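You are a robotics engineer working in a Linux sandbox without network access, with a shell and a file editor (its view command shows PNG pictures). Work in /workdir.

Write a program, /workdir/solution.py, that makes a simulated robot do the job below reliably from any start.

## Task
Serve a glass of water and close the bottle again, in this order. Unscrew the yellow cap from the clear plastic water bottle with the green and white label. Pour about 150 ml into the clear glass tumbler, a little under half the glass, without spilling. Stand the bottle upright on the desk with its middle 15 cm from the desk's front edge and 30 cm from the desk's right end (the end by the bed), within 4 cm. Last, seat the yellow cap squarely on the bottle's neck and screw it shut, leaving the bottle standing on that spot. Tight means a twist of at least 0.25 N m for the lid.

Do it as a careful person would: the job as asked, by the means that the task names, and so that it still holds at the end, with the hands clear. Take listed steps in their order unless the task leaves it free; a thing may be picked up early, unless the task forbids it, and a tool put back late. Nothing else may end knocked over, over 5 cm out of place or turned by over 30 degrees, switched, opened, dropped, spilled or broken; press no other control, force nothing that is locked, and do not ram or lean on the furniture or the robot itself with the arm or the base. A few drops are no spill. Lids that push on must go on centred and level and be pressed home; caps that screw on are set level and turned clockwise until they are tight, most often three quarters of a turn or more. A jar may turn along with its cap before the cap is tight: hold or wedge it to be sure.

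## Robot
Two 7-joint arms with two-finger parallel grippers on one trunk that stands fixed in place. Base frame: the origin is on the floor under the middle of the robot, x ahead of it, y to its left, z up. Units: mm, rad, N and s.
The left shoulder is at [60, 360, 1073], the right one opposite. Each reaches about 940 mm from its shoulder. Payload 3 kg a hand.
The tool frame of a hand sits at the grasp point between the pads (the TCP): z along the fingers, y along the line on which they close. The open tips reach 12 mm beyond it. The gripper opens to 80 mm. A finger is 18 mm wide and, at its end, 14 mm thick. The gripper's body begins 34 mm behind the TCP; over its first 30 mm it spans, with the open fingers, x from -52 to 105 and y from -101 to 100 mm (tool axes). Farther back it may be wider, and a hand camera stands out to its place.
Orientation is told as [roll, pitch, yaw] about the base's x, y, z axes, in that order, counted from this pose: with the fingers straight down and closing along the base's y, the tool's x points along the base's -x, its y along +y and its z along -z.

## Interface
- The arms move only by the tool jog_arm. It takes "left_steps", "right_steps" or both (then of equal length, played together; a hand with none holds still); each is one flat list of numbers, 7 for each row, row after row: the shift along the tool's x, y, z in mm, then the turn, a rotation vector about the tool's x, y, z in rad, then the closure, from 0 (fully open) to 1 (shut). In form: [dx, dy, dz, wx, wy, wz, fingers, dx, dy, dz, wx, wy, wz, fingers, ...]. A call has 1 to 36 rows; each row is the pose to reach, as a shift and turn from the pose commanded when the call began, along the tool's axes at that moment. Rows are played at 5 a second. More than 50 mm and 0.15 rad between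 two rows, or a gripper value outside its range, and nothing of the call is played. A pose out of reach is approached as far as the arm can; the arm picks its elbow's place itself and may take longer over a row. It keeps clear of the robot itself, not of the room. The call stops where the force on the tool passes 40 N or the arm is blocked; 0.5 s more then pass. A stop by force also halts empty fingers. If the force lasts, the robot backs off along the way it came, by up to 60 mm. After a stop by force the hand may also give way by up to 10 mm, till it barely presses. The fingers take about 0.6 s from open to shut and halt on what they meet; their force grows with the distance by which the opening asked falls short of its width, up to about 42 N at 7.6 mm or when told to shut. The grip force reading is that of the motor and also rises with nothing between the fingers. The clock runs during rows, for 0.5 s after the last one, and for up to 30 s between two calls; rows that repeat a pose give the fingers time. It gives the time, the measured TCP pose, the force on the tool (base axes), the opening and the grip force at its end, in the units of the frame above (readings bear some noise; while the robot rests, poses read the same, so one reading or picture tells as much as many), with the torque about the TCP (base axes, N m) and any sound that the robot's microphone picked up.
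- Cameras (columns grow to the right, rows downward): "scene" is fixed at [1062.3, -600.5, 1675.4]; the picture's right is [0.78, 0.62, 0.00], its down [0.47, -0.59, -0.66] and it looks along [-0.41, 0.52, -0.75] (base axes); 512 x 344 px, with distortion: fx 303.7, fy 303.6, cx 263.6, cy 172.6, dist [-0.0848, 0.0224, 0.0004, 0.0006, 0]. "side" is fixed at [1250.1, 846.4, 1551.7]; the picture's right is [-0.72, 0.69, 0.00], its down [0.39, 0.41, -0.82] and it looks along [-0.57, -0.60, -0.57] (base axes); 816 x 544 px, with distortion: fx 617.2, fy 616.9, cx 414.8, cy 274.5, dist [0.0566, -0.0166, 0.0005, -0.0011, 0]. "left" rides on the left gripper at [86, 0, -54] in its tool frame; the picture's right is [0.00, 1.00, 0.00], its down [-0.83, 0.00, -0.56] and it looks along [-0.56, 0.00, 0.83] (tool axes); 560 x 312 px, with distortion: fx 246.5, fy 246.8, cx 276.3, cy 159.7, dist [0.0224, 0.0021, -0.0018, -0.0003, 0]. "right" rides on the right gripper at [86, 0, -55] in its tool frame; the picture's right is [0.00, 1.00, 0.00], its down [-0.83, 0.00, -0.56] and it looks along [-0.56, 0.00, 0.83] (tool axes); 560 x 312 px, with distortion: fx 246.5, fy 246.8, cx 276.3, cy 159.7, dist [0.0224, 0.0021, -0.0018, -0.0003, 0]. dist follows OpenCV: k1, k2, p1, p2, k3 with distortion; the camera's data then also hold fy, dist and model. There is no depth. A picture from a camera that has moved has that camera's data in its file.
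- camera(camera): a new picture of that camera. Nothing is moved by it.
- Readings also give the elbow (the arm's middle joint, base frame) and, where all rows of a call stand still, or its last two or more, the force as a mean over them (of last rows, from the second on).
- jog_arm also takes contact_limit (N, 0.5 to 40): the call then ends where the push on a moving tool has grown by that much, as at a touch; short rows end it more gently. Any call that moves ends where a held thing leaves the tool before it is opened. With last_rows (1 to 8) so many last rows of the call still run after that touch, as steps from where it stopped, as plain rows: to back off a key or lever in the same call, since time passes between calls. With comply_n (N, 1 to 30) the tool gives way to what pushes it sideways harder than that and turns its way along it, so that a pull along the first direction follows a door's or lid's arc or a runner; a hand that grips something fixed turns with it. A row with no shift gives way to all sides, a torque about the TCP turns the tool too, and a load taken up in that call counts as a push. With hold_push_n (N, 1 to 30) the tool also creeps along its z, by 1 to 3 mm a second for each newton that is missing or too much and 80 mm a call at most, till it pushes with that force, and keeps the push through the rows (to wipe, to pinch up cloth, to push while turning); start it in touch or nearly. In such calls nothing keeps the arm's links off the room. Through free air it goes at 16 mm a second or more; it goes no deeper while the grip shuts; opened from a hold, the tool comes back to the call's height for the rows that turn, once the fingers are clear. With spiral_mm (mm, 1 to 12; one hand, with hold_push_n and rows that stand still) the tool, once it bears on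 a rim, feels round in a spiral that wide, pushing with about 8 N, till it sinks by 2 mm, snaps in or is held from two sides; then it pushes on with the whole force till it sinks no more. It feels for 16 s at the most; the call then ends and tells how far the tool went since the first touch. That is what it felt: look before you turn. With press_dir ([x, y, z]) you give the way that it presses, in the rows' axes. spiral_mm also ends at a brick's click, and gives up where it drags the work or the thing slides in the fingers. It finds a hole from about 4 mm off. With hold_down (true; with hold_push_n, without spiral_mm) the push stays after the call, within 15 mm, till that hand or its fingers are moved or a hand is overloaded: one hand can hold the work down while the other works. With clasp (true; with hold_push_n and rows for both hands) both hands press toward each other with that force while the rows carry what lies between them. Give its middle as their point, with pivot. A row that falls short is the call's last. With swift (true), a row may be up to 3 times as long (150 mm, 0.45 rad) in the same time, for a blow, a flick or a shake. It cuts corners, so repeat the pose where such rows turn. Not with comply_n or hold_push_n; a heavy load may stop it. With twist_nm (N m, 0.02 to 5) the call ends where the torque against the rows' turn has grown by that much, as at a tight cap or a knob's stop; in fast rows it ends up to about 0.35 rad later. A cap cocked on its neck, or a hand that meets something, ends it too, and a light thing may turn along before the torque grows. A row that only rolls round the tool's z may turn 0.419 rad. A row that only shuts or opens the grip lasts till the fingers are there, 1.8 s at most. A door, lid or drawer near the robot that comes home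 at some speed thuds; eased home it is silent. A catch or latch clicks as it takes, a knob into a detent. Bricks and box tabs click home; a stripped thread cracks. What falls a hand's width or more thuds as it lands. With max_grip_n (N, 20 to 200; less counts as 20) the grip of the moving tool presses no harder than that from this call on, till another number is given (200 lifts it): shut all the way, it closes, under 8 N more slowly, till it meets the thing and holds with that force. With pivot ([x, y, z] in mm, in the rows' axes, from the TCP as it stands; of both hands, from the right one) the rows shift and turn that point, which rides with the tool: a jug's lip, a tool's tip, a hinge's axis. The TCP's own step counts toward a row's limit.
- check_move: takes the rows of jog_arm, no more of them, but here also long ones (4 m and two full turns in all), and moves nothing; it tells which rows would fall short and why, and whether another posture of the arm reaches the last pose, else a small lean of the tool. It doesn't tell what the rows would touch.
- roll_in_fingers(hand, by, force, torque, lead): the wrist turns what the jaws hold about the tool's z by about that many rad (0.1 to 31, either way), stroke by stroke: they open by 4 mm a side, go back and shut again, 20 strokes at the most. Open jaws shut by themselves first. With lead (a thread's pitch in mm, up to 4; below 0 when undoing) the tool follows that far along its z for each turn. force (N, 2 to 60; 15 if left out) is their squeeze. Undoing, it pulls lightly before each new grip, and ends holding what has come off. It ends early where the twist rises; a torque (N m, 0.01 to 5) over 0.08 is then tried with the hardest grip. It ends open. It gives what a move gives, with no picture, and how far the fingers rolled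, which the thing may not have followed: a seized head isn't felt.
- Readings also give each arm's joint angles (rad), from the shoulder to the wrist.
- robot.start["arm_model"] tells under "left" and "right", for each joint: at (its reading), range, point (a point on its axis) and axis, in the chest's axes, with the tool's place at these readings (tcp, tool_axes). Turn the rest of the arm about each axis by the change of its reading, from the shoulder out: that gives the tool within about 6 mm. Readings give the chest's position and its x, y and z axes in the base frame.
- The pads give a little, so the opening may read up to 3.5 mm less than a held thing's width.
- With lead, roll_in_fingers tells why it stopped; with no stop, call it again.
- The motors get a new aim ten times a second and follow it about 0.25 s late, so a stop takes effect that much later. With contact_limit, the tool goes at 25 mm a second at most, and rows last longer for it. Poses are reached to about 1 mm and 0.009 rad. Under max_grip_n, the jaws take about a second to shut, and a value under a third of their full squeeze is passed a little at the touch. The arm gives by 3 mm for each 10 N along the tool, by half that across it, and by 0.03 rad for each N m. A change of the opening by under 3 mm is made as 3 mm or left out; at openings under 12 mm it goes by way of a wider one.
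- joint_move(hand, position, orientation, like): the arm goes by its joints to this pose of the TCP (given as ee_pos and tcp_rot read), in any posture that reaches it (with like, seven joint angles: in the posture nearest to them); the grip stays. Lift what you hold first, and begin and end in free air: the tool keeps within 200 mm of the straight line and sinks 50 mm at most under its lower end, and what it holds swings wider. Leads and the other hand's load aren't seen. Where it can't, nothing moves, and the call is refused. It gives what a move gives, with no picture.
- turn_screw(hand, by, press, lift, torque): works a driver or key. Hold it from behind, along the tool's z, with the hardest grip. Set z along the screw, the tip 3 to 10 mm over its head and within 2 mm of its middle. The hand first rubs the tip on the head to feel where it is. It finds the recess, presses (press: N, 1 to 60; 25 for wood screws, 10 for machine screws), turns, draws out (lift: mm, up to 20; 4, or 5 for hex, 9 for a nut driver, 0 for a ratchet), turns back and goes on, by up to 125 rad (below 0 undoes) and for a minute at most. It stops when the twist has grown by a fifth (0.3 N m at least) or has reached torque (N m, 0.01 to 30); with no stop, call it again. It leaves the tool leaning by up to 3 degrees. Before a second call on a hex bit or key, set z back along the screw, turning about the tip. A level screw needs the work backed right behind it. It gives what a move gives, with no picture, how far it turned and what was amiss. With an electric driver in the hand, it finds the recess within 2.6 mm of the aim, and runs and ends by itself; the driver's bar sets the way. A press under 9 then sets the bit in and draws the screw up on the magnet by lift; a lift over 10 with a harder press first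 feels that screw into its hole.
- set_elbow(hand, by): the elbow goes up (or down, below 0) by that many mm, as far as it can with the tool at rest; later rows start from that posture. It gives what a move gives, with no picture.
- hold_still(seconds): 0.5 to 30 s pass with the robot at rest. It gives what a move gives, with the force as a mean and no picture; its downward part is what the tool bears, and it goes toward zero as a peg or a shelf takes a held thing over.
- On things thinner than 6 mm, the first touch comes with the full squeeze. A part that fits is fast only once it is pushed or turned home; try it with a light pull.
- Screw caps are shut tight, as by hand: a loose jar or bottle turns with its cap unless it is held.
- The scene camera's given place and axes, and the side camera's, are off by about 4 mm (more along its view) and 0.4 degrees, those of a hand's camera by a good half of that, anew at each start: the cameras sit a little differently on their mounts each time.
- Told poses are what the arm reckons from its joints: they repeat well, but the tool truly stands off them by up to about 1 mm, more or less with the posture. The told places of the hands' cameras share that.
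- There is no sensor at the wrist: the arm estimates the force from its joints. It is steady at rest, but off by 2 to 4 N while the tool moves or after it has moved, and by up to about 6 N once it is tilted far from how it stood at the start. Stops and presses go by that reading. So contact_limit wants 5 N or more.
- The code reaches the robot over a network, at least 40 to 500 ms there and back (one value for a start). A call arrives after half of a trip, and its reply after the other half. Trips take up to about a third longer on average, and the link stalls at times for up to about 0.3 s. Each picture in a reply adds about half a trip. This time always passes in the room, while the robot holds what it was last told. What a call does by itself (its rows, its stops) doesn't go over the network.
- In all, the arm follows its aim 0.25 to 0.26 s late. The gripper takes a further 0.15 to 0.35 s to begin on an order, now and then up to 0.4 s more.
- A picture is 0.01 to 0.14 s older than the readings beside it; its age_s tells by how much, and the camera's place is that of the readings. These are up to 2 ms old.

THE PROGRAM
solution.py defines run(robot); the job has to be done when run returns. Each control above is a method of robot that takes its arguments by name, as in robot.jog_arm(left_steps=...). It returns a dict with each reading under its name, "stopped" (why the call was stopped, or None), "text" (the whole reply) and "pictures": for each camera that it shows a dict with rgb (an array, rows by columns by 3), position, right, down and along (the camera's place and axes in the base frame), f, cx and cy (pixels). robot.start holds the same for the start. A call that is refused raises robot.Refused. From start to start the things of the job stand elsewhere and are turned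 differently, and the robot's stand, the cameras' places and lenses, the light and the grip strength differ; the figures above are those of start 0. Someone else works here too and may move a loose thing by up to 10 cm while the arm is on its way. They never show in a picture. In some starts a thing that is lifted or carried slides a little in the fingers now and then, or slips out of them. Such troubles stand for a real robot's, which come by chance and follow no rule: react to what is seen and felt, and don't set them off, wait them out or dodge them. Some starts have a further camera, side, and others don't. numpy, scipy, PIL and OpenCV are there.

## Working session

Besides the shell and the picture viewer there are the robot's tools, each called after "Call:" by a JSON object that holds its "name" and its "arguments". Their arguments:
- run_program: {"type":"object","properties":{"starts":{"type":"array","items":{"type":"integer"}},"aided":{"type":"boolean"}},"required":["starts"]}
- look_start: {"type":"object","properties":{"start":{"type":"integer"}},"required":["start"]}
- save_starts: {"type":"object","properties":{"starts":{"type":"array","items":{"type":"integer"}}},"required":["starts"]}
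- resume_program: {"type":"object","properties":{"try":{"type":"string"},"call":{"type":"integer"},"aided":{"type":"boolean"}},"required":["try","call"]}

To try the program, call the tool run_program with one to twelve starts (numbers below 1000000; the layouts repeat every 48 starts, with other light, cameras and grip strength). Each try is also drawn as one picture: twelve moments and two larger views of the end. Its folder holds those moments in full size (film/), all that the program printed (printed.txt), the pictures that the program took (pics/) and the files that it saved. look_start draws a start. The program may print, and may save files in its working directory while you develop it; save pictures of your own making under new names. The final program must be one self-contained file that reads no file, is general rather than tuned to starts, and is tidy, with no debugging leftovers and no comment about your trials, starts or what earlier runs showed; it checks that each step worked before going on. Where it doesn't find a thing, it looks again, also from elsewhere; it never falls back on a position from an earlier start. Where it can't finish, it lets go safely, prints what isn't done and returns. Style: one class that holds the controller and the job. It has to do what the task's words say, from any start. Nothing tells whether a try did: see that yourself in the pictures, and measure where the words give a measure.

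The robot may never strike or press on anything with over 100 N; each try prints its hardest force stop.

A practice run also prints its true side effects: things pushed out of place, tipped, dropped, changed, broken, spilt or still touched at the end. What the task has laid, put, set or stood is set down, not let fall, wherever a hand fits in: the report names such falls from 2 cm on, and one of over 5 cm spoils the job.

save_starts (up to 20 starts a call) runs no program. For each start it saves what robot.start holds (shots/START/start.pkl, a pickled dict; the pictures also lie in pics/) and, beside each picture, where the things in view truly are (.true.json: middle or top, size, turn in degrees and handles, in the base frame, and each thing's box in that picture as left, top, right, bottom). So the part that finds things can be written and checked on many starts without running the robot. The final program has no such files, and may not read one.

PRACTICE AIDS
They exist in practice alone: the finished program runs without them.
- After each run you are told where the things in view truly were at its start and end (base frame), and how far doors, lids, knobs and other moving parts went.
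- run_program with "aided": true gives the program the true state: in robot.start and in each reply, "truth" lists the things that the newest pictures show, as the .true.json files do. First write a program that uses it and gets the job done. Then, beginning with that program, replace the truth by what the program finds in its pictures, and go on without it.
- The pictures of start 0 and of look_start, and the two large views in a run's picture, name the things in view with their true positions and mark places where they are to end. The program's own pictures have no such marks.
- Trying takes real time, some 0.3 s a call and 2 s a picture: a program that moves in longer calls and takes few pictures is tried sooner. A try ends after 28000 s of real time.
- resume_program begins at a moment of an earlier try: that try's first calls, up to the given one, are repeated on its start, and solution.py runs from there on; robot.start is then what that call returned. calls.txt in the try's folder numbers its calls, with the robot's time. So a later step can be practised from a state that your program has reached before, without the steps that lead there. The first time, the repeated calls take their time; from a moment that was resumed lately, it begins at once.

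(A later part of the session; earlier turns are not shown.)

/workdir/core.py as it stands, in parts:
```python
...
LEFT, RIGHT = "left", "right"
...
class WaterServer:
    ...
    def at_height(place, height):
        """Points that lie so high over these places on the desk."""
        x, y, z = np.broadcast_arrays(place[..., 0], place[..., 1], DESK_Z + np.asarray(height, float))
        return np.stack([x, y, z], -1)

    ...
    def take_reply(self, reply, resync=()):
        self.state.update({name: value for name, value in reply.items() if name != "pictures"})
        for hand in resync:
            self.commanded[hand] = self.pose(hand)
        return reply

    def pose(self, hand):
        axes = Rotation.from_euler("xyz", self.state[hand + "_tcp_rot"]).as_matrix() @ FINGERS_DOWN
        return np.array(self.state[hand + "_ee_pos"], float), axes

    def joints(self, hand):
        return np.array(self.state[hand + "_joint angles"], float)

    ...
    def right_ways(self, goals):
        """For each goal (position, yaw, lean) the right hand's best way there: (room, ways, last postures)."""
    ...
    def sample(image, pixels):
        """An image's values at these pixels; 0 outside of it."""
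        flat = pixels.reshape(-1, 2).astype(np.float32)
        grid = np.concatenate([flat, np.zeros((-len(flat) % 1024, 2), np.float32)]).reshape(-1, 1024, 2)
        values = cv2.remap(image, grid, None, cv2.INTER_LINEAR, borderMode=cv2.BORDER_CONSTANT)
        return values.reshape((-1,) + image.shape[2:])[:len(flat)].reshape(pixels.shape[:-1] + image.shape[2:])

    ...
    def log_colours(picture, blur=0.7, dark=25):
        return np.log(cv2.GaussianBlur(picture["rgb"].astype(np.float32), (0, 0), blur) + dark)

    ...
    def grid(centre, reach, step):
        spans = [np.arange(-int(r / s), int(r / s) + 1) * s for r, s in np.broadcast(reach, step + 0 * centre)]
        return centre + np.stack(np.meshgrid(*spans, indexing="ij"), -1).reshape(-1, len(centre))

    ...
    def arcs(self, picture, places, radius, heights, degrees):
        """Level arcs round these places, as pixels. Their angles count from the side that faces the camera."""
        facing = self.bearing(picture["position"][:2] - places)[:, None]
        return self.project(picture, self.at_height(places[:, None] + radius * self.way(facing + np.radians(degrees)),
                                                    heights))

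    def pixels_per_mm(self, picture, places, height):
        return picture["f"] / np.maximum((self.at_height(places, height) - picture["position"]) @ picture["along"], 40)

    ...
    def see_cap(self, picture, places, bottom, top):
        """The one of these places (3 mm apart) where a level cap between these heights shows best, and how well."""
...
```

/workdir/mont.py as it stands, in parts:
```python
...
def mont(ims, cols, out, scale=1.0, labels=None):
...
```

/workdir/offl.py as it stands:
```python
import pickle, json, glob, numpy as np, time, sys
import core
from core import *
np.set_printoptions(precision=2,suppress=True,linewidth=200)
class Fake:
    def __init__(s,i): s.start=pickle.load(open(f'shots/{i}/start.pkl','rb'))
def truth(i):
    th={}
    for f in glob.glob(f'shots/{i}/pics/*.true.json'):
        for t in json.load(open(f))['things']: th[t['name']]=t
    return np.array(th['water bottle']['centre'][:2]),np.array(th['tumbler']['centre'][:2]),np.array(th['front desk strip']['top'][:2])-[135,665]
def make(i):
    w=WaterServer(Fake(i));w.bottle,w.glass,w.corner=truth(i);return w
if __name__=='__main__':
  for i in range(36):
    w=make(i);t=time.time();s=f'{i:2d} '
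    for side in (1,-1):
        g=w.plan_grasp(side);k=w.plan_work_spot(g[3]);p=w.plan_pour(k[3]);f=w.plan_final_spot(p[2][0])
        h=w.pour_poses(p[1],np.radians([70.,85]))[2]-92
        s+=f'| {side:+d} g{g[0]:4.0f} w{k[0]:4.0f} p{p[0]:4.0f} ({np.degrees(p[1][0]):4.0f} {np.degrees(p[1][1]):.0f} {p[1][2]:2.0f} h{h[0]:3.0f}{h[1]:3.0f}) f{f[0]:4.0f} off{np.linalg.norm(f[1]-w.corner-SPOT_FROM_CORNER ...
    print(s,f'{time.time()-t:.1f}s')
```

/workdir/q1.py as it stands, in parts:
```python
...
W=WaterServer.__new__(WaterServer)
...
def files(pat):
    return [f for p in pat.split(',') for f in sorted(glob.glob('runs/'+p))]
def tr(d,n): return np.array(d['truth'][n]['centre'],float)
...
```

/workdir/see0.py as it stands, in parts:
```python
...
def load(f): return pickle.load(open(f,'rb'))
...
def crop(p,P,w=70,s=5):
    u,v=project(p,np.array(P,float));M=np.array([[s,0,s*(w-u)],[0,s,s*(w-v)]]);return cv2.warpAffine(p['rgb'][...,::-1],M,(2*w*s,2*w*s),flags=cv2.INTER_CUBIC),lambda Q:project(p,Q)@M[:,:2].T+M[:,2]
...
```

```bash
cd /workdir && ls runs/013_start1; cat > q4.py <<'E'
from q3 import *
from offl import make
w=make(1);d=load(sorted(glob.glob('runs/013_start1/*right.pkl'))[-1]);w.take_reply(d['st'],resync=(LEFT,RIGHT));w.bottle=tr(d,'water bottle')[:2];c=tr(d,'lid')[:2]
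print(w.pose(RIGHT)[0],w.joints(RIGHT),w.pose(LEFT)[0])
for h in (200,110,50): print(h,w.right_ways([(w.at_height(c,h),y,0) for y in (-1,-.5,0,.5,1,1.5,2,2.5)])[0])
for lean in (.42,-.96): print(lean,w.right_ways([(w.at_height(c,20),y,lean) for y in (-1,-.5,0,.5,1,1.5,2,2.5)])[0])
E
python3 q4.py
```

```text
001___init___scene.pkl
002___init___left.pkl
003___init___right.pkl
004_up_right.pkl
005_up_right.pkl
006_up_right.pkl
calls.txt
film
film.png
log.txt
pics
printed.txt
solution.py
[ 702.2 -294.4  829.4] [-0.04  0.63  0.15  1.83 -0.14  0.7  -1.31] [ 690.3  -15.2 1142.7]
200 [33.36 24.53 35.23 36.1  37.36 38.8  38.27 23.22]
110 [ 6.32 -4.73  9.82 34.16 35.29 38.26 16.91 -6.44]
50 [ -5.56 -11.09  -2.26  34.12  33.79  37.26   4.72 -12.13]
0.42 [-25.28  -9.9    8.09   8.09   8.09   8.09   8.09  -6.44]
-0.96 [    4.56  -602.18 -1402.55  -995.14   -79.49   -26.78   -33.18    -9.83]
```

```bash
cd /workdir && cat > q4.py <<'E'
from q3 import *
ims=[];names=[]
for f in files('013_start1/*up_right.pkl,010_start1/05[56]*find*,010_start1/019*find*,010_start2/05[67]*find*,010_start31/05[89]*find*,010_start7/04[89]*find*'):
    d=load(f);l=tr(d,'lid');k=W.pixels_per_mm(d['pic'],l[:2],6);im,pr=crop(d['pic'],l,w=int(k*28),s=4)
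    ims.append(cv2.resize(im,(300,300)));names.append(f[9:22])
mont(ims,6,'view/a.png',1,names)
E
python3 q4.py
```

```text
(no output)
```

View /workdir/view/a.png

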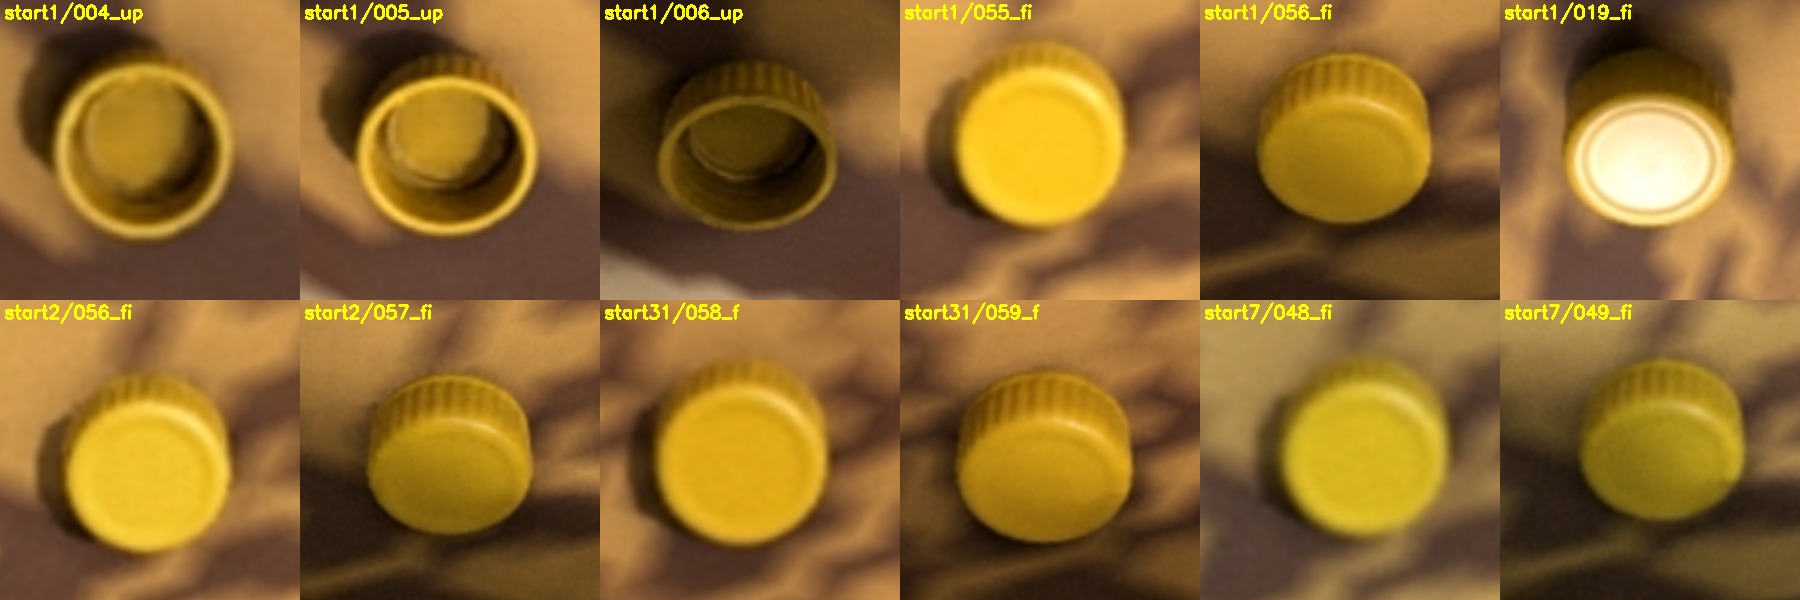

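```bash
cd /workdir && cat > q4.py <<'E'
from q3 import *
from offl import truth
for i in (1,2,3,4,6,7,9,10,12,15,19,31):
    b,g,c=truth(i);o=[]
    for f in files(f'010_start{i}/00[1-8]*.pkl'):
        d=load(f);o.append(f"{np.linalg.norm(tr(d,'water bottle')[:2]-b):.0f}/{np.linalg.norm(tr(d,'tumbler')[:2]-g):.0f}")
    print(i,*o)
for f in files('013_start1/*up_right.pkl,010_*/*find*right*'):
    d=load(f);l=tr(d,'lid');p=d['pic']
    if l[2]>800 or d['st']['right_ee_pos'][2]<820: continue
    c,s=W.see_cap(p,W.grid(l[:2],9,3.),0,13);red=W.log_colours(p,.5,10)[...,0]
    rim,ins=(W.sample(red,W.arcs(p,c[None],r,13,np.arange(0,360,15))) for r in (14.6,11.5));print(round(s,2),round(np.median(rim-ins),2),end=' | ')
E
python3 q4.py; grep -l "!! GLASS\|!! BOTTLE\|!! CAP MOVED" runs/*/log.txt
```

```text
1 0/0 0/0 0/0 0/0 0/0 0/0 0/0 0/0
2 0/0 0/0 0/0 0/0 0/0 0/0 0/0 0/0
3 0/0 0/0 0/0 0/0 0/0 0/0 0/0 0/0
4 0/0 0/0 0/0 0/0 0/0 0/0 0/0 0/0
6 0/0 0/0 0/0 0/0 0/0 0/0 0/0 0/0
7 0/0 0/0 0/0 0/0 0/0 0/0 0/0 0/0
9 0/0 0/0 0/0 0/0 0/0 0/0 0/0 0/0
10 0/0 0/0 0/0 0/0 0/0 0/0 0/0 0/0
12 0/0 0/0 0/0 0/0 0/0 0/0 0/0 0/0
15 0/0 0/0 0/0 0/0 0/0 0/0 0/0 0/0
19 0/0 0/0 0/0 0/0 0/0 0/0 0/0 0/0
31 0/0 0/0 0/0 0/0 0/0 0/0 0/0 0/0
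0.76 0.39 | 0.78 0.53 | 0.93 0.45 | 0.45 -0.23 | 0.89 -0.21 | 0.99 -0.22 | 0.44 -0.22 | 0.88 -0.24 | 0.99 -0.3 | 0.44 -0.22 | 0.94 -0.23 | 1.0 -0.16 | 0.45 -0.31 | 0.91 -0.28 | 1.0 -0.19 | 0.42 -0.29 | 0.85 -0.2 | 0.98 -0.31 | 0.46 -0.34 | 0.84 -0.19 | 0.95 -0.38 | 0.4 -0.32 | 0.86 -0.18 | 0.97 -0.26 | 0.45 -0.17 | 0.93 -0.19 | 1.0 -0.13 | 0.89 -0.14 | 0.92 -0.13 | 0.98 -0.01 | 0.42 -0.5 | 0.76 -0.32 | 0.91 -0.6 | 0.44 -0.45 | 0.86 -0.24 | 0.9 -0.48 | 0.36 -0.23 | 0.72 -0.2 | runs/010_start31/log.txt
runs/010_start6/log.txt
```

```bash
cd /workdir && grep -h "!!" runs/010_start31/log.txt runs/010_start12/log.txt; tail -n 12 runs/010_start9/log.txt | cut -c1-220; tail -n 25 runs/010_start31/log.txt | cut -c1-200; cat runs/010_start9/printed.txt | tail -5
```

```text
!! SLIDE 3.278022263633389
!! CAP MOVED [ 764. -375.] [ 769. -322.  786.]
!! SLIDE 5.695269039560685
  File "solution.py", line 826, in serve
    self.close_bottle()
    ~~~~~~~~~~~~~~~~~^^
  File "solution.py", line 806, in close_bottle
    self.fetch_cap()
    ~~~~~~~~~~~~~~^^
  File "solution.py", line 737, in fetch_cap
    yaw = self.go_right(self.at_height(self.cap, 50), yaws)
  File "solution.py", line 653, in go_right
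    raise RuntimeError("the right hand finds no free way")
RuntimeError: the right hand finds no free way

chk  188.1 [ 2.1  0.1 -3.3] 0 0.6 56.2 [0.11, 0.59, 0.15, 1.91, 1.39, 1.42, -2.48]
!! SLIDE 3.278022263633389
chk  196.1 [ 2.   0.4 -2. ] 3 0.5 55.2 [0.47, 1.09, 0.24, 1.03, 2.01, 0.54, -2.4]
   t 200.0 stopped in row 6 (left hand): the force on the tool changed by as much as was asked; the commanded pose now lies on the row's line, as far along as the tool got L [769.7, -177.0, 918.2] 55.
chk  202.8 [-3.   2.3 -0.5] 0 0.4 80.0 [0.46, 1.13, 0.25, 1.01, 2.02, 0.55, -2.42]
hold 205.5 [-3.7  1.2  0.6] 2 0.3 56.6 16.4
find 208.3 [ 764. -375.  786.] 0 [ 763.9 -375.1  939.5]
find 210.6 [ 764. -375.  786.] 0 [ 763.9 -374.7  829.6]
find 214.0 [ 764. -375.  786.] 0 [ 764.1 -375.2  793.2]
neck 216.8 [  5. 199. 100.] [-0.   0.3  6.3] 0 0.3 [ 769. -176.  887.] 2
   t 220.5 heard: thud | stopped in row 10 (right hand): the held thing left the tool; the commanded pose is now the measured one L [768.3, -176.7, 911.9] 55.7 R [766.3, -293.7, 1013.7] 3.7
find 222.2 [ 769. -322.  786.] 0 [ 766.5 -293.8 1013.9]
!! CAP MOVED [ 764. -375.] [ 769. -322.  786.]
find 225.5 [ 769. -322.  786.] 0 [ 769.  -321.8  939.6]
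find 228.4 [ 769. -322.  786.] 0 [ 768.4 -322.1  829.5]
find 231.9 [ 769. -322.  786.] 0 [ 768.5 -321.5  793.3]
neck 234.6 [  0. 145. 100.] [-0.7  0.4  6.3] 0 0.2 [ 769. -176.  887.] 2
neck 238.9 [  -1.    4. -141.] [-0.4  0.4  6.5] 0 0.3 [ 769. -176.  887.] 2
neck 240.8 [   0.    0. -123.] [-0.5  0.3  6.7] 0 0.3 [ 769. -176.  887.] 2
neck 242.5 [   0.    0. -123.] [-0.5  0.5  7. ] 0 0.3 [ 769. -176.  887.] 2
   t 245.5 stopped in row 7 (right hand): the force on the tool changed by as much as was asked; the commanded pose now lies on the row's line, as far along as the tool got L [768.3, -176.8, 911.9] 55
neck 245.5 [   0.    0. -113.] [0.2 0.3 6.8] 0 0.3 [ 769. -176.  887.] 2
   t 284.5 fingers rolled: 6.458 | strokes: 5 | stopped: the twist at the wrist rose to the torque asked for L [768.3, -176.9, 911.7] 55.4 R [767.7, -176.5, 1003.8] 47.7
cap  284.5 [ 768. -176.  991.] 0 [ 768. -177.  887.] 0 [ 767.7 -176.5 1003.8]
cap  294.0 [ 768. -177.  990.] 0 [ 768. -177.  886.] 0 [ 767.8 -176.  1054.3]
    yaw = self.go_right(self.at_height(self.cap, 50), yaws)
  File "solution.py", line 653, in go_right
    raise RuntimeError("the right hand finds no free way")
RuntimeError: the right hand finds no free way
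```

```bash
cd /workdir && grep -v "^chk\|^pour" runs/010_start9/log.txt | head -22 | cut -c1-230; python3 -c "
from offl import *
print(truth(9))"; grep -h "held thing" runs/*/log.txt runs/*/printed.txt | cut -c1-220
```

```text
hold 32.9 [ 1.8 -0.2 -0.3] 0 0.1 57.5 19.5
   t 42.6 stopped in row 7 (left hand): the force on the tool changed by as much as was asked; the commanded pose now lies on the row's line, as far along as the tool got L [673.1, -31.3, 912.9] 57.3 R [599.7, -379.8, 1093.1] 80.0
hold 46.4 [ 0.3 -0.1  0.4] 0 0.1 58.4 14.2
cap  49.4 [674. -35. 990.] 0 [674. -35. 887.] 0 [ 674.7  -34.6 1028.7]
cap  52.5 [674. -35. 990.] 0 [674. -35. 887.] 0 [673.  -34.2 995. ]
   t 76.3 fingers rolled: -6.807 | strokes: 3 | stopped: it has come off its thread and is still held L [672.6, -32.2, 912.1] 57.8 R [674.3, -35.4, 1003.7] 30.7
neck 79.1 [   0.    0. -141.] [0.3 0.1 6. ] 0 0.2 [674. -35. 887.] 0
   t 82.2 stopped in row 13 (right hand): the held thing left the tool; the commanded pose is now the measured one L [672.6, -32.2, 912.1] 57.8 R [743.4, -301.7, 835.3] 20.8
find 85.2 [ 738. -263.  786.] 0 [ 742.4 -302.   895.8]
FINAL 56.5 152.5996930392514
   t 136.4 stopped in row 7 (left hand): the force on the tool changed by as much as was asked; the commanded pose now lies on the row's line, as far along as the tool got L [768.5, -177.6, 912.3] 57.8 R [598.9, -379.6, 1093.2] 79
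hold 140.6 [-1.   0.2  0.1] 0 0.4 57.5 18.9
find 143.2 [ 738. -263.  786.] 0 [ 737.5 -264.   940.9]
Traceback (most recent call last):
  File "solution.py", line 907, in run
    try: Aided(robot).serve();print('finished')
         ~~~~~~~~~~~~~~~~~~^^
  File "solution.py", line 826, in serve
    self.close_bottle()
    ~~~~~~~~~~~~~~~~~^^
  File "solution.py", line 806, in close_bottle
    self.fetch_cap()
(array([672., 303.]), array([752.,  64.]), array([ 620., -480.]))
   t 86.8 heard: thud | stopped in row 26 (right hand): the held thing left the tool; the commanded pose is now the measured one L [722.7, 22.9, 912.0] 57.7 R [760.2, -253.4, 1010.8] 25.4
RuntimeError: the right hand did not arrive (stopped in row 26 (right hand): the held thing left the tool; the commanded pose is now the measured one)
   t 220.5 heard: thud | stopped in row 10 (right hand): the held thing left the tool; the commanded pose is now the measured one L [768.3, -176.7, 911.9] 55.7 R [766.3, -293.7, 1013.7] 3.7
   t 38.5 heard: thud | stopped in row 13 (left hand): the held thing left the tool; the commanded pose is now the measured one L [617.7, 77.8, 931.6] 51.7 R [599.4, -380.1, 1093.0] 80.1
   t 82.2 stopped in row 13 (right hand): the held thing left the tool; the commanded pose is now the measured one L [672.6, -32.2, 912.1] 57.8 R [743.4, -301.7, 835.3] 20.8
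RuntimeError: the right hand did not arrive (stopped in row 26 (right hand): the held thing left the tool; the commanded pose is now the measured one)
```

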